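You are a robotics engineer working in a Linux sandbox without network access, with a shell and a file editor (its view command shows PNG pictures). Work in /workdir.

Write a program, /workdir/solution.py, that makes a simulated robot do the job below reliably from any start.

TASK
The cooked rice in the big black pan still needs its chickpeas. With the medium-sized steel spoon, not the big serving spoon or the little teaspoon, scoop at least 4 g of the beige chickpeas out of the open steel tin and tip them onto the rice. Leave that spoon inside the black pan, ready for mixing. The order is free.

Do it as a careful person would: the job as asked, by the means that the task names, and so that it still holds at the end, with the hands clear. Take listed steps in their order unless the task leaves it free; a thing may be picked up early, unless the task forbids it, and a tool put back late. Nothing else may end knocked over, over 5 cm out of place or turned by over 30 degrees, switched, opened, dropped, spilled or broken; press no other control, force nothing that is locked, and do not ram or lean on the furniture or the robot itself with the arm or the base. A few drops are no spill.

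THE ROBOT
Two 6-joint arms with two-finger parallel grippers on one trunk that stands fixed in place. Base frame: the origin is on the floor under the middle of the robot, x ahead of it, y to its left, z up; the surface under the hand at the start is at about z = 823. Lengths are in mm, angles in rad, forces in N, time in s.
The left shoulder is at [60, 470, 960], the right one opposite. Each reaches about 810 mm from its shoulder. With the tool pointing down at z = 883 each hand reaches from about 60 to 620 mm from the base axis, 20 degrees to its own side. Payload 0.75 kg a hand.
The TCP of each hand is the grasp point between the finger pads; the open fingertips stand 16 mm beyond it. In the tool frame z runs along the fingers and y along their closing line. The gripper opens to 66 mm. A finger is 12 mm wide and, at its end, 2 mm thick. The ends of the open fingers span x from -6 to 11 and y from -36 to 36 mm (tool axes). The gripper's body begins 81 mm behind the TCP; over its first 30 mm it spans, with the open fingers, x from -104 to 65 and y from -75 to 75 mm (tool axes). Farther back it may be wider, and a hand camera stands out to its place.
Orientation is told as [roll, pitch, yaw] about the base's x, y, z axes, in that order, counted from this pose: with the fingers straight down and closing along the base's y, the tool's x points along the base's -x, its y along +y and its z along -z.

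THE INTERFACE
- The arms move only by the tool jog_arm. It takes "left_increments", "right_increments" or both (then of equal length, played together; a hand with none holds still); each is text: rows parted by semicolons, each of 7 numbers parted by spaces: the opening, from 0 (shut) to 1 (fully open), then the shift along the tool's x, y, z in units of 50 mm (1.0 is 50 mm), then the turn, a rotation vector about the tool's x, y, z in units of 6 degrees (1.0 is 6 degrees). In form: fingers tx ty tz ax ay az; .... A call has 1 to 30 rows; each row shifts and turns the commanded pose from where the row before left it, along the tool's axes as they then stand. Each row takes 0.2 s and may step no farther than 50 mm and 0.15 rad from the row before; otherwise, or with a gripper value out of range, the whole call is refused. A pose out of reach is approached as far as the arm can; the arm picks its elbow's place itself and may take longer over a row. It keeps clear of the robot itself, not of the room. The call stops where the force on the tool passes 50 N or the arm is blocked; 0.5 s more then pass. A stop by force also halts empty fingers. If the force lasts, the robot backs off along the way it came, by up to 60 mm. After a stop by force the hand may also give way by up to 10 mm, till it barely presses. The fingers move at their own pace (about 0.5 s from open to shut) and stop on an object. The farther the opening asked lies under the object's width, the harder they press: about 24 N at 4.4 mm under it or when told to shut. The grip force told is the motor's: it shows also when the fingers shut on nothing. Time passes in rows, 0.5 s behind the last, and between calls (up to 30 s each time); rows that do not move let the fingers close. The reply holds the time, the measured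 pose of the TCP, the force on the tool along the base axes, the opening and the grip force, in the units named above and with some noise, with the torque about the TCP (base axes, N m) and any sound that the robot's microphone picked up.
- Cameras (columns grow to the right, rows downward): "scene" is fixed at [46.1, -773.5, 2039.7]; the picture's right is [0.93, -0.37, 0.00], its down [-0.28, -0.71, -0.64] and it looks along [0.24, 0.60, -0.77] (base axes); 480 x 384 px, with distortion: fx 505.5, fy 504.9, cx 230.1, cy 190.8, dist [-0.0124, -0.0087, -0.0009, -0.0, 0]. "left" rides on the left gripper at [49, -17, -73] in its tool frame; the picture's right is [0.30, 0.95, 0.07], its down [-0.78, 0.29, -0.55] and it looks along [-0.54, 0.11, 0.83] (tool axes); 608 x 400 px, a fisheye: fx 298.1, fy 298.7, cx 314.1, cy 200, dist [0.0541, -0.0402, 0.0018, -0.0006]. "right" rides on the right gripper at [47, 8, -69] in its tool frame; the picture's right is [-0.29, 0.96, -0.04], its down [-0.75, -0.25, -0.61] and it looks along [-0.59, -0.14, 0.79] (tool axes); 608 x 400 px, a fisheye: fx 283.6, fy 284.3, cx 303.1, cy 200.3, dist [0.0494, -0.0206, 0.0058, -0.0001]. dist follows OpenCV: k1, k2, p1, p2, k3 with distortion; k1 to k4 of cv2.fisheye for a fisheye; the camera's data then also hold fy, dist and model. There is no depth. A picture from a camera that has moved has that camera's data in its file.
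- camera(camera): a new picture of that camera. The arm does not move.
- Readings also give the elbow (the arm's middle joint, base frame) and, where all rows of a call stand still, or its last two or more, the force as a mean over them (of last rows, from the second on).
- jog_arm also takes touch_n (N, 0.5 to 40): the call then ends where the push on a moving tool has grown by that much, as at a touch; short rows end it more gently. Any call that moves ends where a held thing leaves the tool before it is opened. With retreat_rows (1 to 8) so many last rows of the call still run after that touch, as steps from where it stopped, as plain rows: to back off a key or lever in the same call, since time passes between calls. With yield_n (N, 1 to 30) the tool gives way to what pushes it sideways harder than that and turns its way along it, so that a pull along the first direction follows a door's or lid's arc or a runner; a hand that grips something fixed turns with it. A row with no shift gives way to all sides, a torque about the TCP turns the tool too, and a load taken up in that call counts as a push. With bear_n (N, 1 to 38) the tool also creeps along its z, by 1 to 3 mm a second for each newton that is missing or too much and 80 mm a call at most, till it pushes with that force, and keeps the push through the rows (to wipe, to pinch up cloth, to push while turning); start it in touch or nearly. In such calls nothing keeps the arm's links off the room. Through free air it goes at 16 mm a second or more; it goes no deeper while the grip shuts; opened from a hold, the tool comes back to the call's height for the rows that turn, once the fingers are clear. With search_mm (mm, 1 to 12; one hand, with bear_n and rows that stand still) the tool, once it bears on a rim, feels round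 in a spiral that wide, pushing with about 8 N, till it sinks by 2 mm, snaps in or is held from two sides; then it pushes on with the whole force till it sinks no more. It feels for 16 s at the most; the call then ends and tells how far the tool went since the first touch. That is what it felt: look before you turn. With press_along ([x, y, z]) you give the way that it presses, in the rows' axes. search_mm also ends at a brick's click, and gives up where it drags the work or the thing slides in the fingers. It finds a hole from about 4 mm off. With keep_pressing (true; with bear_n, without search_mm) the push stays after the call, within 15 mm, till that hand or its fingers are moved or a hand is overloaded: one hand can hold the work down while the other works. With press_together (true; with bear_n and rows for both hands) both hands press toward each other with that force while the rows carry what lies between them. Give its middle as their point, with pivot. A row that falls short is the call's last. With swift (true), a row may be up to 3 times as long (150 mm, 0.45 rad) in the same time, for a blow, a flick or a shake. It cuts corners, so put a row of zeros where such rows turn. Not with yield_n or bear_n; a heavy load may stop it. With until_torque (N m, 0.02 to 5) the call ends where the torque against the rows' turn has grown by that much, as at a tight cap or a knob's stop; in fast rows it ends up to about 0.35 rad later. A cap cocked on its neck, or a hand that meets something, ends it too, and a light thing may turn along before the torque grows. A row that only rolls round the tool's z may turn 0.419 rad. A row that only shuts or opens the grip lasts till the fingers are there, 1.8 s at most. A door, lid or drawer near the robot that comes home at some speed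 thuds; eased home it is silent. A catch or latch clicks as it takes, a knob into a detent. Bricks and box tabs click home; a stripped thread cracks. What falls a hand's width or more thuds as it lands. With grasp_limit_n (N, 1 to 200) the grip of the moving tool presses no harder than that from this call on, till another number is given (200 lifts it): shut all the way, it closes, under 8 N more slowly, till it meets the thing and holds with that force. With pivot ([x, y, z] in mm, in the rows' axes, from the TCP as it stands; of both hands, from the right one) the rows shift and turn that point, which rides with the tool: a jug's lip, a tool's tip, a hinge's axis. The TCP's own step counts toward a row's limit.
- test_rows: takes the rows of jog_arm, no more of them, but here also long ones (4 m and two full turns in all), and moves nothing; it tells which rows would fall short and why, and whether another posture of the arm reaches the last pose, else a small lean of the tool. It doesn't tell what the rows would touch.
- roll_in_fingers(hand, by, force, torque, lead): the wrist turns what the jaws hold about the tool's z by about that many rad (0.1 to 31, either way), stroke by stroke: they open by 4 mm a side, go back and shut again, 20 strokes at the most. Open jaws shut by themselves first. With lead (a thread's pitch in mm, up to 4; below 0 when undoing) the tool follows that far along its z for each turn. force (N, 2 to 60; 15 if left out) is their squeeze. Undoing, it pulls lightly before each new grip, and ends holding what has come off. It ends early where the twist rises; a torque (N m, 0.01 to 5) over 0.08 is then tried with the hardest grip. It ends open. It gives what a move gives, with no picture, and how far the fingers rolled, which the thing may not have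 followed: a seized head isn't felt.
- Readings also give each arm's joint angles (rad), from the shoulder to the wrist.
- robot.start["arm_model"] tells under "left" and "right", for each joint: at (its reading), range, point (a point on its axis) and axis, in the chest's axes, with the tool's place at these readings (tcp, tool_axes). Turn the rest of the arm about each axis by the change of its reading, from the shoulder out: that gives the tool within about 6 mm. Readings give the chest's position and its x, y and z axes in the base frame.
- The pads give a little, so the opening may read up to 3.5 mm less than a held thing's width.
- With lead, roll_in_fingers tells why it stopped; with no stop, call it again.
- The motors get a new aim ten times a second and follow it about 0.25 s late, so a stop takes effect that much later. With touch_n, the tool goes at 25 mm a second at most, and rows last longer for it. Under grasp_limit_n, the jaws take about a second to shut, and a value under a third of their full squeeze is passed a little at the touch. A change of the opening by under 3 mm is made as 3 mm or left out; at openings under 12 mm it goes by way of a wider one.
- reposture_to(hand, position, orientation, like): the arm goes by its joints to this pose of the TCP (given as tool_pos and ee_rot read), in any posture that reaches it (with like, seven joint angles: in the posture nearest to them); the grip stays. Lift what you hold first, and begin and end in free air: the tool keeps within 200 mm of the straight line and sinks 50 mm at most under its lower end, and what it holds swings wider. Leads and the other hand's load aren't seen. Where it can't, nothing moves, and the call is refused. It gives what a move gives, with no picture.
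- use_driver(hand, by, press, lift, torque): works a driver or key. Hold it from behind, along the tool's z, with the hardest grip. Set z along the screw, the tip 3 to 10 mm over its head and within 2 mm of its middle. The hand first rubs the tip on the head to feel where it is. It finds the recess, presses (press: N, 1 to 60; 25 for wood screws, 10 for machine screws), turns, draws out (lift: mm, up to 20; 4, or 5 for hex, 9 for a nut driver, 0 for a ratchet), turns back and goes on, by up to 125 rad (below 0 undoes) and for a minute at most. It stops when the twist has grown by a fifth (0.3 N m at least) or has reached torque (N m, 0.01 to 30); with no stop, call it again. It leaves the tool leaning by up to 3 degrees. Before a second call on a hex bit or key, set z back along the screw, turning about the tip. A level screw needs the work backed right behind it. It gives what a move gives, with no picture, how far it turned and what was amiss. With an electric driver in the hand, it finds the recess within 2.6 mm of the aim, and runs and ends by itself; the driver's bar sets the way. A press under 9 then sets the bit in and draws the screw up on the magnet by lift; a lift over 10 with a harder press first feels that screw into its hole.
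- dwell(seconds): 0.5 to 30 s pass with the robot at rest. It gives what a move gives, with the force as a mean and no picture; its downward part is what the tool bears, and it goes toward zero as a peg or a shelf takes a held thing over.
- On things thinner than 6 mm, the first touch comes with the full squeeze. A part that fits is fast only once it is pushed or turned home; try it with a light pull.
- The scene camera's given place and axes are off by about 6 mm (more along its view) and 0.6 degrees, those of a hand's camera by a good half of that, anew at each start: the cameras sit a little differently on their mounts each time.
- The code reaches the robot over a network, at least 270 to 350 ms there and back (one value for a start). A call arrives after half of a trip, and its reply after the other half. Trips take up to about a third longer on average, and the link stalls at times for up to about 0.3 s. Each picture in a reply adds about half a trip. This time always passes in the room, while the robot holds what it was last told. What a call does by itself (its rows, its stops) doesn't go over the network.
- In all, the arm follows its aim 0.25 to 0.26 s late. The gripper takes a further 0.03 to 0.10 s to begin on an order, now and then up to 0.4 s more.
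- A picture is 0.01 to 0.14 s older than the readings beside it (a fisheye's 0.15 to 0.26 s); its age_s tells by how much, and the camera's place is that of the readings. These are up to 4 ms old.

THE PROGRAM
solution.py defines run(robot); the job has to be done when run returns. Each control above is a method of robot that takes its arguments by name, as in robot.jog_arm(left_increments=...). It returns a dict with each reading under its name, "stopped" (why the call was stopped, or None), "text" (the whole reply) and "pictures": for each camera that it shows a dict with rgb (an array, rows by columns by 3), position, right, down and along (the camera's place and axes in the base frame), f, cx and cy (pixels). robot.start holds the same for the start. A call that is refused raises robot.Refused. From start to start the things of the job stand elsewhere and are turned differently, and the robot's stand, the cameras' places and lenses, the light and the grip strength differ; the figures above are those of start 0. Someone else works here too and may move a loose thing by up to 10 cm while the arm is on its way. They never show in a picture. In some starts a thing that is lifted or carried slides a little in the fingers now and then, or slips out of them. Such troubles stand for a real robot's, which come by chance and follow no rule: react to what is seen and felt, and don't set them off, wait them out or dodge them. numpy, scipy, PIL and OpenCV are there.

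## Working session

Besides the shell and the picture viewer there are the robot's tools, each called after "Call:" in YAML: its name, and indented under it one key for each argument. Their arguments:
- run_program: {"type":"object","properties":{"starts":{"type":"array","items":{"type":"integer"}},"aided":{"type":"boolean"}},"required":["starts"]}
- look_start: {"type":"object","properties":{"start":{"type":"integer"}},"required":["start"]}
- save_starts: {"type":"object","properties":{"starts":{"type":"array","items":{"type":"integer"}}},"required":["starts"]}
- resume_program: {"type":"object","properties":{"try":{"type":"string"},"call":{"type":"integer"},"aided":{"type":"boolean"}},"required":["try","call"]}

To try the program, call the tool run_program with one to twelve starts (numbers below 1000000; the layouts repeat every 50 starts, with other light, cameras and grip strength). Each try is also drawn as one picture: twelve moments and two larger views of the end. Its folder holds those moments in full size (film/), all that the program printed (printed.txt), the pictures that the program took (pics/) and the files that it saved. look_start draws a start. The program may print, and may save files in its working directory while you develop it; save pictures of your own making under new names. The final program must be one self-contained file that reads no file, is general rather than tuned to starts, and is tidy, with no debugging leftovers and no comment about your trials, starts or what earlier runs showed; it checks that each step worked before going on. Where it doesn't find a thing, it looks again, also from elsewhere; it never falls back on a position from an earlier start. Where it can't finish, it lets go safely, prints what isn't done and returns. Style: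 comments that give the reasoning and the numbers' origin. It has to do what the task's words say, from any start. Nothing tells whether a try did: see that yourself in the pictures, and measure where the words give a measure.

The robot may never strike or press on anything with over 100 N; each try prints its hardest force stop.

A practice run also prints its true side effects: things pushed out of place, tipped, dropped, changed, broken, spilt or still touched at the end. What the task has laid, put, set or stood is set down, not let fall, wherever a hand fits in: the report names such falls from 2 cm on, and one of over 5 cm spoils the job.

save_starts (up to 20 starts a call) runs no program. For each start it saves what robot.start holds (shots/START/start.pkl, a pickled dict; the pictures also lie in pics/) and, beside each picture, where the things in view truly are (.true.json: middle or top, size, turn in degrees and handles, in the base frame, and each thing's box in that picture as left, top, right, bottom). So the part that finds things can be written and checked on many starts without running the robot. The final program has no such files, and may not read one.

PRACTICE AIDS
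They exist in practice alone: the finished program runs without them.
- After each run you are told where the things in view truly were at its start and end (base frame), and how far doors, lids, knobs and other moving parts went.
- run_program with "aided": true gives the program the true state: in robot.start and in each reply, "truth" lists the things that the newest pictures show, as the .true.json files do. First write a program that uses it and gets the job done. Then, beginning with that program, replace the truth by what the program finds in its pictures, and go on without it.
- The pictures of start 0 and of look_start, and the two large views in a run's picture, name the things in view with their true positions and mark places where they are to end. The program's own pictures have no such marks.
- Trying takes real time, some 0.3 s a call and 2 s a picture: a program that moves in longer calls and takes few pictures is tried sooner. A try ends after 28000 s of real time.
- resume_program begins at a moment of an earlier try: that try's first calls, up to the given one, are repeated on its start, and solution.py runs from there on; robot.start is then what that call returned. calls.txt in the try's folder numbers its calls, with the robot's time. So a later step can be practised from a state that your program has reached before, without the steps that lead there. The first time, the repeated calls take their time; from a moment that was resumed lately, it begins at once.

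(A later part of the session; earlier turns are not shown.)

```bash
cd /workdir && sed -n 1,420p solution.py
```

```text
"""Scoop chickpeas from the tin onto the rice and leave the spoon in the pan.

The tin is narrow and deep, so the spoon has to be held like a pen, by the flat faces of its
handle. Off the counter it can only be taken by its edges. Hence the steps:
1. Both hands look round. The pictures tell the errors of the joint readings and where things are.
2. The right hand picks the spoon up, lets the left hand hold it, and takes it anew by its faces.
3. It scoops and tips spoonfuls onto the rice till enough chickpeas are seen there.
4. The left hand, which is nearer to the pan, takes the spoon over and lays it on the rice.
Lengths are in mm and angles in rad.
"""
import itertools
from collections import namedtuple

import cv2
import numpy as np
from scipy import ndimage, optimize
from scipy.spatial import KDTree
from scipy.spatial.transform import Rotation

DEG = np.pi / 180
X, Y, Z = np.eye(3)


class Trouble(Exception):
    """A step did not work out; the text says what was seen or felt."""


# ---------------------------------------------------------------- geometry

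class Pose:
    """A place with its axes (the columns). pose @ b carries a pose or points b out of its frame."""

    def __init__(self, at=(0, 0, 0), axes=np.eye(3)):
        self.at, self.axes = np.array(at, float), axes
        self.x, self.y, self.z = axes.T

    def __matmul__(self, other):
        if isinstance(other, Pose):
            return Pose(self @ other.at, self.axes @ other.axes)
        return self.at + other @ self.axes.T

    @property
    def inverse(self):
        return Pose(-self.at @ self.axes, self.axes.T)

    def turn_to(self, other):
        """Rotation vector, in this pose's axes, that leads to the other's axes."""
        return Rotation.from_matrix(self.axes.T @ other.axes).as_rotvec()

    def toward(self, other, share):
        return Pose(self.at + (other.at - self.at) * share, self.axes) @ turn(self.turn_to(other) * share)


def shift(vector):
    return Pose(vector)


def turn(vector):
    return Pose(axes=Rotation.from_rotvec(vector).as_matrix())


def pointing(along, closing):
    """A hand with its fingers pointing along one direction and closing along another."""
    return Pose(axes=np.array([np.cross(closing, along), closing, along]).T)


def heading(azimuth):
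    return np.stack([np.cos(azimuth), np.sin(azimuth), 0 * azimuth], -1)


def azimuth_of(v):
    return np.arctan2(v[1], v[0])


def norm(v):
    return np.linalg.norm(v, axis=-1)


def grid(half_x, half_y, step):
    """A 2-D array of points round the origin in the plane z = 0; x grows along the first index."""
    x, y = np.meshgrid(*(step * np.arange(-(h // step), h // step + 1) for h in (half_x, half_y)), indexing="ij")
    return np.stack([x, y, 0.0 * x], -1)


DOWN = pointing(-Z, Y)  # the hand at roll = pitch = yaw = 0


# -------------------------------------------------------------------- arms

# Link lengths, the upper arm's built-in bend and the joint ranges, from robot.start["arm_model"].
UPPER_ARM, FOREARM, HAND, BEND = 305.9, 300.0, 199.8, 0.1959
JOINT_RANGE = np.array([[-3.05, 3.05], [-1.81, 1.22], [0.04, 3.10], [-3.05, 3.05], [-1.83, 2.19], [-3.05, 3.05]])
WRIST_TO_TOOL = pointing(X, Y)
# By how much each joint sags from its command, and trails it from friction: a constant part (rad)
# and a part for each mm of lever that the arm's weight has on it. Both are fitted to the readings.
SAG = np.array([[0, 3.4, 5.6, 0, 0, 0], [0, 0.0305, 0, 0.052, 0.030, 0]]) / 1000
FRICTION = np.array([[3.5, 9.5, 8, 4, 4, 4.5], [0, 0.0144, 0, 0, 0.014, 0]]) / 1000
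FULL_OPENING = 66.0
# Corners of the shut finger on the +y side, in tool axes: a wedge that ends 16 mm beyond the TCP.
FINGER = np.array([[-3, 0, 16], [9, 0, 16], [9, 3, 16], [-30, 6, -55], [30, 6, -55], [-30, 28, -55], [30, 28, -55]])
FINGERTIP = np.array([3.0, 0, 16])
# The hand as boxes in tool axes, each by two opposite corners.
HAND_BOXES = [((-8, -20, -10), (10, 20, 10)), ((-20, -32, -33), (20, 32, -32)),  # half-open fingers
              ((-28, -42, -68), (28, 42, -55)), ((-25, -76, -98), (20, 76, -68)),  # their roots and their rail
              ((35, -35, -100), (68, 35, -58)), ((-115, -30, -138), (-30, 30, -90)),  # camera and motor
              ((-32, -32, -235), (32, 32, -98))]  # wrist
HAND_POINTS = np.array([point for low, high in HAND_BOXES for point in itertools.product(
    *(np.linspace(a, b, int((b - a) / 22) + 2) for a, b in zip(low, high)))])
PALM_POINTS = HAND_POINTS[HAND_POINTS[:, 2] < -50]  # without the fingers, which are meant to come close


class Arm:
    """One arm, steered in joint space.

    Each joint reads off by a constant angle, and the arm's foot and camera sit a little off their
    given places; calibrate() finds all that. Each joint also sags, and sticks until its command is
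    some way ahead of it, so it is commanded ahead by that much for the way it is turning.
    """

    def __init__(self, rig, side):
        self.rig, self.side = rig, side
        self.shoulder = np.array([60.0, 470.0 if side == "left" else -470.0, 960.0])
        self.set_errors(np.zeros(17))
        self.width = self.opening
        self.hold = None  # the tool's pose in the spoon's frame, while this hand has the spoon
        self.aim = None  # the joint angles of the robot's commanded pose, while that is known
        self.way = np.zeros(6)  # how each joint turned last: 1 up, -1 down

    def set_errors(self, errors):
        """Six joint offsets, the camera's shift and turn (tool axes), the foot's shift and two tilts."""
        self.offset, self.mount = errors[:6], errors[6:12]
        self.stand = shift(self.shoulder + errors[12:15]) @ turn([*errors[15:], 0]) @ shift(-self.shoulder)

    @property
    def opening(self):
        return self.rig.reading[self.side + "_opening"]

    @property
    def read_joints(self):
        """The six moving joints; the third reading is a dummy, and the left arm counts mirrored."""
        q = np.delete(self.rig.reading[self.side + "_joint angles"], 2)
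        return q * [-1, 1, 1, -1, 1, -1] if self.side == "left" else q

    @property
    def joints(self):
        return self.read_joints + self.offset

    @property
    def pose(self):
        return self.forward(self.joints)

    @property
    def spoon(self):
        """Where the spoon that this hand holds is."""
        return self.pose @ self.hold.inverse

    @property
    def other(self):
        return self.rig.left if self is self.rig.right else self.rig.right

    def forward(self, q):
        return self.stand @ self.nominal(q)

    def nominal(self, q):
        """The tool's pose at these joint angles as the robot itself reckons it."""
        upper, fore = q[1] + BEND, q[1] + q[2]
        wrist = (heading(q[0]) * (UPPER_ARM * np.sin(upper) + FOREARM * np.sin(fore))
                 + Z * (UPPER_ARM * np.cos(upper) + FOREARM * np.cos(fore)))
        axes = Rotation.from_euler("ZY", [q[0], fore - np.pi / 2]) * Rotation.from_euler("XYX", q[3:])
        return Pose(self.shoulder + wrist, axes.as_matrix()) @ WRIST_TO_TOOL @ shift(HAND * Z)

    def solve(self, pose):
        """Joint angles for a pose (elbow up, wrist bent as at the start), or None if out of reach."""
        pose = self.stand.inverse @ pose
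        wrist = pose.at - HAND * pose.z - self.shoulder
        d = norm(wrist)
        if not 100 < d < UPPER_ARM + FOREARM - 4:
            return None
        upper = np.arccos(wrist[2] / d) - np.arccos((UPPER_ARM**2 + d**2 - FOREARM**2) / (2 * UPPER_ARM * d))
        fore = upper + np.pi - np.arccos((UPPER_ARM**2 + FOREARM**2 - d**2) / (2 * UPPER_ARM * FOREARM))
        forearm = Rotation.from_euler("ZY", [azimuth_of(wrist), fore - np.pi / 2]).as_matrix()
        m = forearm.T @ pose.axes @ WRIST_TO_TOOL.axes.T
        q = np.array([azimuth_of(wrist), upper - BEND, fore - upper + BEND, np.arctan2(m[1, 0], -m[2, 0]),
                      np.arccos(np.clip(m[0, 0], -1, 1)), np.arctan2(m[0, 1], m[0, 2])])
        return q if self.allows(q) else None

    def allows(self, q):
        """0.05 rad is left for commanding ahead; a straighter elbow or wrist would jerk or whirl round."""
        read = q - self.offset
        inside = np.all(read > JOINT_RANGE[:, 0] + 0.05) and np.all(read < JOINT_RANGE[:, 1] - 0.05)
        return inside and q[2] > BEND + 0.23 and min(q[4], read[4]) > 0.2

    def at_ease(self, *poses):
        """Whether the poses can be reached with some centimetres and degrees to spare."""
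        return all(q is not None and q[2] > 0.7 and q[4] > 0.35 and np.all(abs(q) < JOINT_RANGE[:, 1] - 0.15)
                   for q in map(self.solve, poses))

    def plan(self, poses, start=None):
        """Joint path along straight lines through the poses, or None if a part is out of reach."""
        if start is None:
            path = [self.solve(poses[0])]
        else:
            path, poses = [start], [self.forward(start), *poses]
        for a, b in zip(poses, poses[1:]):
            n = int(max(norm(b.at - a.at) / 15, norm(a.turn_to(b)) / 0.06)) + 1
            path += [self.solve(a.toward(b, (i + 1) / n)) for i in range(n)]
        if any(q is None for q in path) or np.abs(np.diff(path, axis=0)).max(initial=0) > 0.6:
            return None

    def _sag_and_friction(self, q):
        levers = -optimize.approx_fprime(q, lambda q: UPPER_ARM * np.cos(q[1] + BEND) + self.nominal(q).at[2], 1e-5)
        return SAG[0] + SAG[1] * levers, FRICTION[0] + FRICTION[1] * abs(levers)

    def _anchor(self):
        """Rows count from the commanded pose, which no reading tells; so set it, to where the arm is."""
        self.aim, self.way = self.read_joints, np.zeros(6)
        aim = self.aim - self._sag_and_friction(self.joints)[0]
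        pose = self.nominal(aim)
        try:
            self.rig.reading = self.rig.robot.reposture_to(
                hand=self.side, position=pose.at.tolist(), like=list(self.rig.reading[self.side + "_joint angles"]),
                orientation=Rotation.from_matrix((pose @ DOWN.inverse).axes).as_euler("xyz").tolist())
            self.aim = aim
        except self.rig.robot.Refused:
            pass  # the readings are within about a centimetre of the command

    def _send(self, aims):
        """Command these joint angles in turn, by jog_arm rows within its 50 mm and 0.15 rad."""
        poses, rows = [self.nominal(q) for q in (self.aim, *aims)], []
        for a, b in zip(poses, poses[1:]):
            step, spin = b.at - a.at, a.turn_to(b)
            n = int(max(norm(step) / 49, norm(spin) / 0.148)) + 1
            rows += [(min(self.width / FULL_OPENING, 1), *(step @ a.toward(b, i / n).axes / n / 50),
                      *(spin / n / (6 * DEG))) for i in range(n)]
        self.aim = aims[-1]
        for i in range(0, len(rows), 30):
            text = ";".join(" ".join(f"{value:.6f}" for value in row) for row in rows[i:i + 30])
            reply = self.rig.reading = self.rig.robot.jog_arm(**{self.side + "_increments": text})
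            if reply["stopped"] or "out of reach" in reply["text"]:
                self.rig.left.aim = self.rig.right.aim = None
                if "left the tool" in str(reply["stopped"]):
                    self.hold = None
                raise Trouble(f"the {self.side} arm stopped: {reply['stopped'] or 'out of reach'}")

    def _play(self, path):
        """One row for each joint vector of the path, commanded ahead of sag and friction."""
        if self.aim is None:
            self._anchor()
        reached, aims = self.joints, []
        for q in path:
            # A joint is not reversed for less than 3 mrad (1.5 mm at the tool).
            going = ((q - reached) * self.way > 0) | (abs(q - reached) > 0.003)
            self.way, reached = np.where(going, np.sign(q - reached), self.way), np.where(going, q, reached)
            sag, friction = self._sag_and_friction(q)
            aims.append(reached - self.offset - sag + self.way * friction)
        self._send(aims)

    def follow(self, path, speed=150.0, spin=0.6):
        """Run a joint path at about speed (mm/s) and spin (rad/s), easing in and out of each call."""
        poses = [self.forward(q) for q in path]
        rows = np.cumsum([0] + [max(norm(b.at - a.at) / speed, norm(a.turn_to(b)) / spin) / 0.2 + 1e-6
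                                for a, b in zip(poses, poses[1:])])
        calls = int(rows[-1] / 25) + 1
        n = int(rows[-1] / calls) + 4
        pace = np.minimum(np.minimum(np.arange(n), np.arange(n)[::-1]) + 0.5, 3)
        for call in range(calls):
            at = (call + np.cumsum(pace) / pace.sum()) * rows[-1] / calls
            self._play(np.array([np.interp(at, rows, column) for column in path.T]).T)

    def move(self, *poses, within=np.inf, **pace):
        """Go straight through the poses; correct the last up to four times till it is within so many mm."""
        path = self.plan(poses, self.joints)
        if path is None:
            raise Trouble(f"a move of the {self.side} arm is out of reach")
        self.follow(path, **pace)
        for _ in range(4):
            if norm(self.pose.at - poses[-1].at) <= within:
                break
            # A joint that reverses has to cross its friction first; nine tenths keeps it from overshooting.
            short = path[-1] - self.joints
            way = np.where(abs(short) > 0.0025, np.sign(short), self.way)
            step = short * (short * way > 0) + 0.9 * (way - self.way) * self._sag_and_friction(path[-1])[1]
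            self.way = way
            self._send([self.aim + step] * 2)

    def body(self, q, points=None):
        """Points on the forearm and the hand; by default also on the spoon, if the hand has it."""
        if points is None:
            points = HAND_POINTS if self.hold is None else np.vstack([HAND_POINTS, self.hold.inverse @ OUTLINE])
        pose = self.forward(q)
        elbow = self.shoulder + UPPER_ARM * (heading(q[0]) * np.sin(q[1] + BEND) + Z * np.cos(q[1] + BEND))
        forearm = np.linspace(elbow, pose @ (-HAND * Z), 12)[:, None] + 35 * np.array([X, -X, Y, -Y, Z, -Z])
        return np.vstack([pose @ points, *forearm])

    def swing(self, pose):
        """Go to a pose by turning all joints evenly, which never winds up the wrist.

        Where that would pass within 30 mm of something, ever wider random detours are tried.
        """
        goal = self.solve(pose)
        if goal is None:
            raise Trouble(f"a pose of the {self.side} arm is out of reach")
        other = KDTree(self.other.body(self.other.joints))
        count = int(np.abs(goal - self.joints).max() / 0.06) + 8
        random = np.random.default_rng(0)

        def room(q):
            body = self.body(q)
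            return min(30, self.rig.clearance(body), other.query(body, distance_upper_bound=30)[0].min())

        needed = min(room(self.joints), room(goal)) - 3
        for size in np.linspace(0, 0.4, 200):
            detour = size * (random.normal(size=6) * [0.7, 0.7, 0.5, 1.5, 1, 2] - [0, 0.4, 0.4, 0, 0, 0])  # mostly up
            path = np.linspace(self.joints, goal, count) + np.outer(np.sin(np.linspace(0, np.pi, count)), detour)
            if all((size == 0 or self.allows(q)) and room(q) >= needed for q in path[1:]):
                return self.follow(path, *((200, 0.68) if self.hold is None else (110, 0.45)))
        raise Trouble(f"the {self.side} arm has no free way")

    def park(self):
        """Wait in front of the arm's own shoulder, out of the other arm's way."""
        self.swing(shift([230, self.shoulder[1], 1120]) @ DOWN)

    def grip(self, width):
        """Open to a width in mm, or shut with 0; gives the opening that results."""
        if self.aim is None:
            self._anchor()
        self.width = width
        self._send([self.aim])
        return self.opening

    def look(self):
        return Picture(self.rig.robot.camera(camera=self.side)["pictures"][self.side], self)


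class Rig:
    """The robot with its newest readings, and what it has to keep clear of."""

    def __init__(self, robot):
        self.robot = robot
        self.reading = robot.start
        self.left, self.right = Arm(self, "left"), Arm(self, "right")
        self.obstacles = {}  # upright tubes by name: the middle of the top, the inner and the outer radius

    def clearance(self, points):
        """About how far the nearest of the points is from the nearest obstacle; below 0 if inside."""
        least = np.inf
        for top, inner, outer in self.obstacles.values():
            out = norm((points - top)[:, :2])
            least = min(least, np.max([inner - out, out - outer, points[:, 2] - top[2]], axis=0).min())
        return least


# ----------------------------------------------------------------- pictures

class Picture:
    """A hand camera's picture with the fisheye model of that camera."""

    def __init__(self, data, arm):
        self.rgb = np.asarray(data["rgb"], np.float32)
        self.gray = self.rgb.mean(axis=2)
        self.light = np.log(self.gray + 8)  # contrasts in it do not depend on the exposure
        self.focal = np.array([data["f"], data["fy"]])
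        self.centre = np.array([data["cx"], data["cy"]])
        self.dist = np.array(data["dist"], float)
        self.arm, self.read_joints = arm, arm.read_joints
        u, _, vt = np.linalg.svd(np.array([data["right"], data["down"], data["along"]], float).T)
        self.on_tool = arm.nominal(self.read_joints).inverse @ Pose(data["position"], u @ vt)
        self.place()
        self.clear = self._clear_part(arm.opening)

    def place(self):
        """Work out where the camera truly was, with what is known of the arm's errors by now."""
        arm = self.arm
        self.tool = arm.forward(self.read_joints + arm.offset)
        self.pose = (self.tool @ shift(self.on_tool.at + arm.mount[:3]) @ turn(arm.mount[3:])
                     @ Pose(axes=self.on_tool.axes))
        return self.pose

    def _stretch(self, angle):
        # The lens polynomial holds as far as the picture's corners, 1.3 rad off the axis.
        return np.polyval([*self.dist[3::-1], 1], np.minimum(angle, 1.3) ** 2)

    def project(self, points):
        local = self.pose.inverse @ points
        off_axis = norm(local[..., :2]) + 1e-9
        angle = np.arctan2(off_axis, local[..., 2])
        return local[..., :2] * (angle * self._stretch(angle) / off_axis)[..., None] * self.focal + self.centre

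    def rays(self, pixels):
        """Unit directions, in the camera's axes, in which the pixels look."""
        flat = (pixels - self.centre) / self.focal
        angle = radius = norm(flat) + 1e-9
        for _ in range(8):
            angle = radius / self._stretch(angle)
        return np.column_stack([flat * (np.sin(angle) / radius)[:, None], np.cos(angle)])

    def sample(self, image, points):
        """The image's values where a 2-D array of points in the room shows in it; 0 outside it."""
        pixels = self.project(points).astype(np.float32)
        return cv2.remap(image, pixels[..., 0], pixels[..., 1], cv2.INTER_LINEAR)

    def _clear_part(self, opening):
        """1 where the picture shows the room, 0 on the fingers and outside the lens's round image."""
        rows, columns = np.indices(self.gray.shape)
        clear = (norm((np.dstack([columns, rows]) - self.centre) / self.focal) < 1.05).astype(np.uint8)
        for side in (1, -1):
            corners = (FINGER + Y * opening / 2) * [1, side, 1]
            edges = np.vstack([np.linspace(a, b, 8) for a, b in itertools.combinations(corners, 2)])
            cv2.fillConvexPoly(clear, cv2.convexHull(self.project(self.tool @ edges).astype(np.int32)), 0)
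        return cv2.erode(clear, np.ones((15, 15))).astype(np.float32)

    def colour(self):
        """How much redder than blue each pixel is (log ratio), the camera's colour cast taken out."""
        rgb = np.log(cv2.GaussianBlur(self.rgb, (0, 0), 0.8) + 8)
        warmth = rgb[..., 0] - rgb[..., 2]
        return warmth - np.median(warmth[self.clear > 0])


# -------------------------------------------------------------- calibration
```

```bash
cd /workdir && sed -n 420,715p solution.py
```

```text
# -------------------------------------------------------------- calibration

# Hand poses for looking round: x, y, z, then azimuth, lean from straight down and roll in degrees.
# They keep the hands 150 mm or more over the counter. The slanted ones turn every wrist joint widely
# while the counter and the wall stay in view of both hands; the others cover what the arms can reach.
SLANTED_VIEWS = {
    "left": [(250, 280, 1090, -20, 60, -60), (440, 60, 1070, -70, 80, -60), (280, 50, 1100, -90, 70, -60),
             (240, 20, 1120, -50, 10, -120), (410, -10, 1140, -50, 50, -30), (350, -40, 1060, -20, 60, 150)],
    "right": [(350, -360, 1110, 0, 40, -30), (340, -300, 1065, 10, 60, -60), (320, -340, 1095, 50, 60, 120),
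              (330, -150, 1060, -20, 30, 30), (300, -30, 1050, 20, 50, 30), (310, 0, 1130, 20, 50, 30),
              (240, -70, 1090, 50, 10, -30), (270, -80, 1130, -20, 10, -30)]}
PLAN_VIEWS = {
    "left": [(300, 80, 1110), (420, 170, 1110), (400, 300, 1130), (260, 260, 1140)],
    "right": [(250, -130, 1130), (400, -160, 1120), (420, -340, 1130), (240, -270, 1130), (250, -400, 1130)]}
# Expected size of each of an arm's errors, in the order of Arm.set_errors. The wrist joints carry
# most of the stated 2 to 6 degrees; the camera's figures are stated, too.
EXPECTED_ERROR = np.r_[np.array([1, 0.4, 0.4, 3, 3, 3]) * DEG, [3] * 3, [0.3 * DEG] * 3, [2] * 3, [0.25 * DEG] * 2]


def view_pose(x, y, z, azimuth=0, lean=0, roll=0):
    return shift([x, y, z]) @ turn(azimuth * DEG * Z) @ turn(-lean * DEG * Y) @ DOWN @ turn(roll * DEG * Z)


def match_spots(pictures):
    """Spots seen in two pictures: the two pictures' numbers (n, 2) and the rays to them (n, 2, 3)."""
    sift = cv2.SIFT_create(1500, 3, 0.02, 10, 1.6, True)
    # The gamma brings out the speckles of the dark counter.
    found = [sift.detectAndCompute((255 * (p.gray / 255) ** 0.6).astype(np.uint8), None) for p in pictures]
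    numbers, rays = [], []
    for i, j in itertools.combinations(range(len(pictures)), 2):
        pixels = np.array([(found[i][0][best.queryIdx].pt, found[j][0][best.trainIdx].pt)
                           for best, second in cv2.BFMatcher().knnMatch(found[i][1], found[j][1], k=2)
                           if best.distance < 0.7 * second.distance]).reshape(-1, 2, 2)
        pixels = pixels[norm(pixels[:, 0] - pixels[:, 1]) > 5]  # what keeps its place is on the fingers
        numbers += [(i, j)] * len(pixels)
        rays += list(zip(pictures[i].rays(pixels[:, 0]), pictures[j].rays(pixels[:, 1])))
    return np.array(numbers), np.array(rays)


def calibrate(arms, pictures):
    """Set the arms' errors so that the two rays to each matched spot meet; tells whether they do."""
    numbers, rays = match_spots(pictures)
    pair = numbers @ [len(pictures), 1]

    def misses(unknowns, used):
        """By how many pixels each pair of rays misses lying in one plane."""
        for arm, errors in zip(arms, unknowns.reshape(2, -1) * EXPECTED_ERROR):
            arm.set_errors(errors)
        poses = [picture.place() for picture in pictures]
        places = np.array([pose.at for pose in poses])[numbers[used]]
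        both = np.einsum("nkij,nkj->nki", np.array([pose.axes for pose in poses])[numbers[used]], rays[used])
        normals = np.cross(np.diff(places, axis=1), both)
        return (normals[:, 0] * both[:, 1]).sum(axis=1) / norm(norm(normals)) * pictures[0].focal[0]

    def residuals(unknowns, used, scale):
        miss = misses(unknowns, used) / scale
        return np.r_[np.sign(miss) * np.sqrt(np.log1p(miss**2)), unknowns]  # Cauchy loss, then the priors

    unknowns = np.zeros(2 * len(EXPECTED_ERROR))
    # 6 degrees are 30 px; from there the gate narrows down to the noise of the spots.
    for gate, scale in ((30, 4), (8, 1.5), (2, 0.4)):
        used = np.abs(misses(unknowns, slice(None))) < gate
        used &= np.bincount(pair, used)[pair] >= 8  # fewer spots in a pair of pictures fit by chance
        fit = optimize.least_squares(residuals, unknowns, args=(used, scale), max_nfev=10)
        unknowns = fit.x
    # A sound fit leaves a quarter of a pixel, and has plenty of spots that tie one arm to the other.
    sides = np.array([picture.arm.side for picture in pictures])[numbers[used]]
    return np.median(np.abs(misses(unknowns, used))) < 0.5 and np.sum(sides[:, 0] != sides[:, 1]) >= 80


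# ----------------------------------------------------------- finding things

# Measured sizes of the things; a few percent more or less lie within all the margins used.
TIN_RADIUS, TIN_HEIGHT = 42.0, 100.0
TUMBLER_RADIUS, TUMBLER_HEIGHT = 37.0, 92.0
PAN_RADIUS, PAN_HEIGHT = 154.0, 89.0
CHICKPEA_AREA, CHICKPEA_GRAMS = 50.0, 0.45  # one chickpea is 8 mm across and weighs 0.5 g; rounded down


def mosaic(pictures, marker, points):
    """Mean of what marker(picture) shows at the points, and how many pictures see each point."""
    total = sum(p.sample(marker(p) * p.clear, points) for p in pictures)
    seen = sum(p.sample(p.clear, points) for p in pictures)
    return total / np.maximum(seen, 1e-3), seen


def tan_parts(picture):
    """The tin's lining and the chickpeas are about twice as red as blue; the counter is grey."""
    return np.clip((picture.colour() - 0.2) / 0.25, 0, 1)


def bright_parts(picture):
    """What is much brighter than the counter, which fills at least a third of a view from above."""
    return np.clip((picture.light - np.percentile(picture.light[picture.clear > 0], 35) - 0.3) / 0.4, 0, 1)


def bright_lines(picture):
    """Bright lines under 7 px wide, such as the worn rim of the black pan."""
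    return np.clip((cv2.morphologyEx(picture.light, cv2.MORPH_TOPHAT, np.ones((7, 7))) - 0.15) / 0.3, 0, 1)


def find_level(pictures, points, rises):
    """The rise of the points (mm) at which the pictures agree best on a surface's fine pattern."""
    patterns = [np.clip(cv2.GaussianBlur(p.light, (0, 0), 1) - cv2.GaussianBlur(p.light, (0, 0), 4), -0.05, 0.05)
                * p.clear for p in pictures]

    def agreement(rise):
        views = np.array([p.sample(pattern, points + rise * Z) for p, pattern in zip(pictures, patterns)])
        return (views.sum(axis=0) ** 2).sum() - (views**2).sum()

    return max(rises, key=agreement)


def find_rounds(pictures, marker, radii, middle, reach, step, least):
    """Centres of level round things within reach (x, y) of middle, the clearest first.

    Such a thing is marked between the first two radii and not between the last two; least is the
    share by which the two bands must differ.
    """
    points = grid(*np.add(reach, radii[2]), step) + middle
    plan, seen = mosaic(pictures, marker, points)
    seen = np.minimum(seen, 1)
    out = norm(grid(radii[2], radii[2], step))

    def mean_over(inner, outer, if_unseen):
        band = ((out >= inner) & (out < outer)).astype(np.float32)
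        share = cv2.filter2D(seen, -1, band / band.sum())
        return np.where(share > 0.5, cv2.filter2D(plan * seen, -1, band / band.sum()) / (share + 1e-6), if_unseen)

    contrast = (mean_over(*radii[:2], 0) - mean_over(*radii[1:], 1)) * (abs(points - middle)[..., :2] <= reach).all(-1)
    peaks = (contrast == ndimage.maximum_filter(contrast, int(1.5 * radii[1] / step))) & (contrast > least)
    return list(points[peaks][np.argsort(-contrast[peaks])])


def find_tin(pictures, top, reach):
    for found in find_rounds(pictures, tan_parts, (30, TIN_RADIUS, 54), top, reach, 1.5, 0.45):
        return found
    raise Trouble("the tin is not in view")


def find_pan(pictures, top, reach):
    for found in find_rounds(pictures, bright_lines, PAN_RADIUS + np.array([-3, 3, 18]), top, reach, 2, 0.2):
        return found
    raise Trouble("the pan is not in view")


def find_tumblers(pictures, top, reach):
    return find_rounds(pictures, bright_parts, (26, TUMBLER_RADIUS, 48), top, reach, 2, 0.42)


def weigh_chickpeas(picture, rice, spoon):
    """Grams of chickpeas in view on the rice; those under others or still in the spoon are left out."""
    points = grid(135, 135, 1) + rice
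    sight = points - picture.pose.at
    sight /= norm(sight)[..., None]
    beside_bowl = norm(np.cross(sight, spoon @ BOWL - picture.pose.at)) > 50
    out, seen = norm(points - rice), (picture.sample(picture.clear, points) > 0.5) & beside_bowl
    colour = picture.sample(np.log(cv2.GaussianBlur(picture.rgb, (0, 0), 0.8) + 8), points)
    red, green, blue = np.moveaxis(colour - np.median(colour[seen & (out < 100)], axis=0), -1, 0)
    # Against the white rice, a chickpea's red leads its blue by 0.5 and its green by 0.17 (log ratios).
    beige = (red - blue > 0.3) & (red - green > 0.1) & (red > -1.1) & seen & (out < 135)
    # Seen at a slant, a ball covers more of the plane.
    return np.sum(beige * -sight[..., 2]) / CHICKPEA_AREA * CHICKPEA_GRAMS


# The spoon's frame: the origin is under its middle as it lies on the counter, x runs to the bowl's
# tip and z up. Along x, measured in close pictures: half its width, and the height of its edges.
SPOON_X = [-94, -80, -60, -40, -20, 0, 20, 29, 35, 41, 49, 60, 72, 82, 90, 94]
SPOON_HALF = [5, 6.2, 6.2, 5.4, 4.5, 3.5, 3.1, 3.8, 7, 13, 17.5, 19.3, 17.5, 13.5, 7, 1]
SPOON_Z = [1, 1.5, 2.5, 5, 8.5, 12.5, 16, 17, 16, 15, 14.5, 14, 13, 12.5, 12, 12]


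def on_spoon(x, across=0.0):
    """Points of the spoon; across is 0 on its middle line and 1 or -1 on its edges."""
    return np.stack(np.broadcast_arrays(x, across * np.interp(x, SPOON_X, SPOON_HALF),
                                        np.interp(x, SPOON_X, SPOON_Z)), -1)


def spoon_outline():
    """Points round the spoon and the outward direction at each; its two ends count threefold."""
    x = np.r_[np.arange(-88, 90, 6), 91]
    points = np.vstack([on_spoon(x, -1), on_spoon(x[::-1], 1)])
    outward = np.cross(np.gradient(points, axis=0), Z)
    ends = on_spoon(np.repeat([-94, 94], 3), np.tile([-0.5, 0, 0.5], 2))
    return np.vstack([points, ends]), np.vstack([outward / norm(outward)[:, None], np.sign(ends * X)])


OUTLINE, OUTWARD = spoon_outline()
TIP, BOWL = on_spoon(94), 60 * X


def brightness(picture):
    return picture.light


def sleekness(picture):
    """On the white rice, steel stands out by being smooth: grains are 10 to 100 times as rich in corners."""
    corners = np.log10(np.abs(cv2.cornerMinEigenVal(picture.light, 5)) + 1e-6)
    sleek = np.clip((-2.3 - corners) / 0.6, 0, 1) * bright_parts(picture)
    return cv2.GaussianBlur(cv2.dilate(sleek, np.ones((3, 3))), (0, 0), 1)


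# How the spoon shows: the marker that is higher inside its outline than outside, whether lower counts
# too, and the fit that other things stay under. Steel is dark where it mirrors the pan or the hand;
# only the counter is plain enough to go by that. There the two other spoons fit by two thirds.
Backdrop = namedtuple("Backdrop", "marker either_way chance")
ON_COUNTER = Backdrop(brightness, True, 0.71)
ON_RICE = Backdrop(sleekness, False, 0.3)
IN_THE_AIR = Backdrop(brightness, False, 0.25)


def fit_spoon(pictures, backdrop, guess, doubt, pivot=BOWL):
    """The spoon's pose near a guess, how well its outline fits (1 at best) and the share in view.

    doubt tells how far off the guess may be: mm along the spoon's axes, then degrees about them at
    the pivot. Random poses are tried, and drawn ever closer round those where the marker differs
    most across the outline. Straying by three times the doubt costs 0.05.
    """
    seen = np.array([p.sample(p.clear, guess @ OUTLINE[None])[0] for p in pictures])
    share = seen.max(axis=0).mean()
    weights = seen / np.maximum(seen.sum(axis=0), 1) / max(share * len(OUTLINE), 1)
    views = [(p, backdrop.marker(p), weight) for p, weight in zip(pictures, weights) if weight.any()]
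    room = np.abs(OUTLINE[:, 1:2]) + 9 * np.abs(OUTWARD[:, :1])  # inward, not past the middle line
    frame = guess @ shift(pivot)
    random = np.random.default_rng(0)
    draws = random.normal(size=(1500, 6))
    for gap in (5, 4, 3, 3, 2, 2, 2, 2):
        steps = draws * doubt
        axes = frame.axes @ Rotation.from_rotvec(steps[:, 3:] * DEG).as_matrix()
        points = np.vstack([OUTLINE - np.minimum(gap, room) * OUTWARD, OUTLINE + gap * OUTWARD]) - pivot
        points = (frame @ steps[:, :3])[:, None] + points @ axes.transpose(0, 2, 1)
        contrast = -0.05 * (norm(draws) / 3) ** 2
        for picture, image, weight in views:
            inside, outside = np.split(picture.sample(image, points), 2, axis=1)
            edge = np.tanh((inside - outside) / 0.4)
            contrast += (abs(edge) if backdrop.either_way else edge) @ weight
        best = draws[np.argsort(-contrast)[:25]]
        draws = best.mean(axis=0) + random.normal(size=(300, 25)) @ (best - best.mean(axis=0)) * 0.3
    step = best.mean(axis=0) * doubt
    return frame @ shift(step[:3]) @ turn(step[3:] * DEG) @ shift(-pivot), contrast.max(), share


def bowl_aside(picture, tin, spoon):
    """How far sideways (mm) the bowl is from where it should be: it shows grey before the tin's tan inside."""
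    offsets = grid(8, 60, 1.5)
    points = spoon @ (offsets + BOWL + 10 * Z)
    sight = points - picture.pose.at
    in_mouth = norm(points + sight * (tin[2] - points[..., 2:]) / sight[..., 2:] - tin) < TIN_RADIUS - 6
    grey = in_mouth & (picture.sample(tan_parts(picture), points) < 0.5)
    filled = ndimage.gaussian_filter1d(grey.mean(axis=0), 7)  # blurred to the bowl's width: 0.8 in its middle
    if filled.max() < 0.4:
        raise Trouble("the spoon's bowl does not show over the tin")
    return offsets[0, filled.argmax(), 1]


def spoon_guesses(picture, marker, middle, reach):
    """The likeliest few poses of a spoon that lies level round middle, by its shape in a plan view."""
    step = 2.5
    points = grid(reach + 100, reach + 100, step) + middle + 9 * Z
    plan, seen = mosaic([picture], marker, points)
    plan = np.where(seen > 0.99, plan, plan.max())
    # Keep what is brighter than its surroundings and no wider than 50 mm: no glare, no big spoon's bowl.
    plan = np.minimum(cv2.morphologyEx(plan, cv2.MORPH_TOPHAT, np.ones((21, 21))), 0.8) * (seen > 0.99)
    yaws = np.arange(0, 360, 5) * DEG
    scores = []
    for yaw in yaws:
        x, y, _ = np.moveaxis(turn(-yaw * Z) @ grid(110, 110, step), -1, 0)
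        beyond = np.maximum(np.abs(y) - np.interp(x, SPOON_X, SPOON_HALF), np.abs(x) - 94)
        weight = np.where(x > 35, 0.4, 1)  # or else the bowl would outweigh the handle
        body, rim = (beyond < 0.5) * weight, (beyond > 3) & (beyond < 12)
        scores.append(cv2.filter2D(plan, -1, (body / body.sum() - rim / rim.sum()).astype(np.float32)))
    scores = np.array(scores) * (norm(points - middle) < reach)
    peaks = np.argwhere((scores == ndimage.maximum_filter(scores, (7, 13, 13), mode="wrap")) & (scores > 0.12))
    peaks = sorted(peaks, key=lambda peak: -scores[tuple(peak)])[:5]
    return [shift(points[i, j] - 9 * Z) @ turn(yaws[k] * Z) for k, i, j in peaks]


def find_spoon(pictures, backdrop, middle, reach):
    """The pose of the medium spoon within reach of middle, or None.

    It may rest rolled to one side, which only the sharp outline against the counter can tell.
    """
    doubt = (6, 4, 0, 8 if backdrop is ON_COUNTER else 0, 2, 3)
    fits = [fit_spoon(pictures, backdrop, guess, doubt) for picture in pictures
            for guess in spoon_guesses(picture, backdrop.marker, middle, reach)]
    pose, contrast, share = max(fits, key=lambda fit: fit[1] * fit[2], default=(None, 0, 0))
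    return pose if contrast * share > backdrop.chance else None


# ------------------------------------------------------------------ the job

def attitude(azimuth, pitch=0, roll=0):
    """Axes from angles in degrees; with a positive pitch, x points downward."""
    return Pose(axes=Rotation.from_euler("ZYX", [azimuth, pitch, roll], degrees=True).as_matrix())
```

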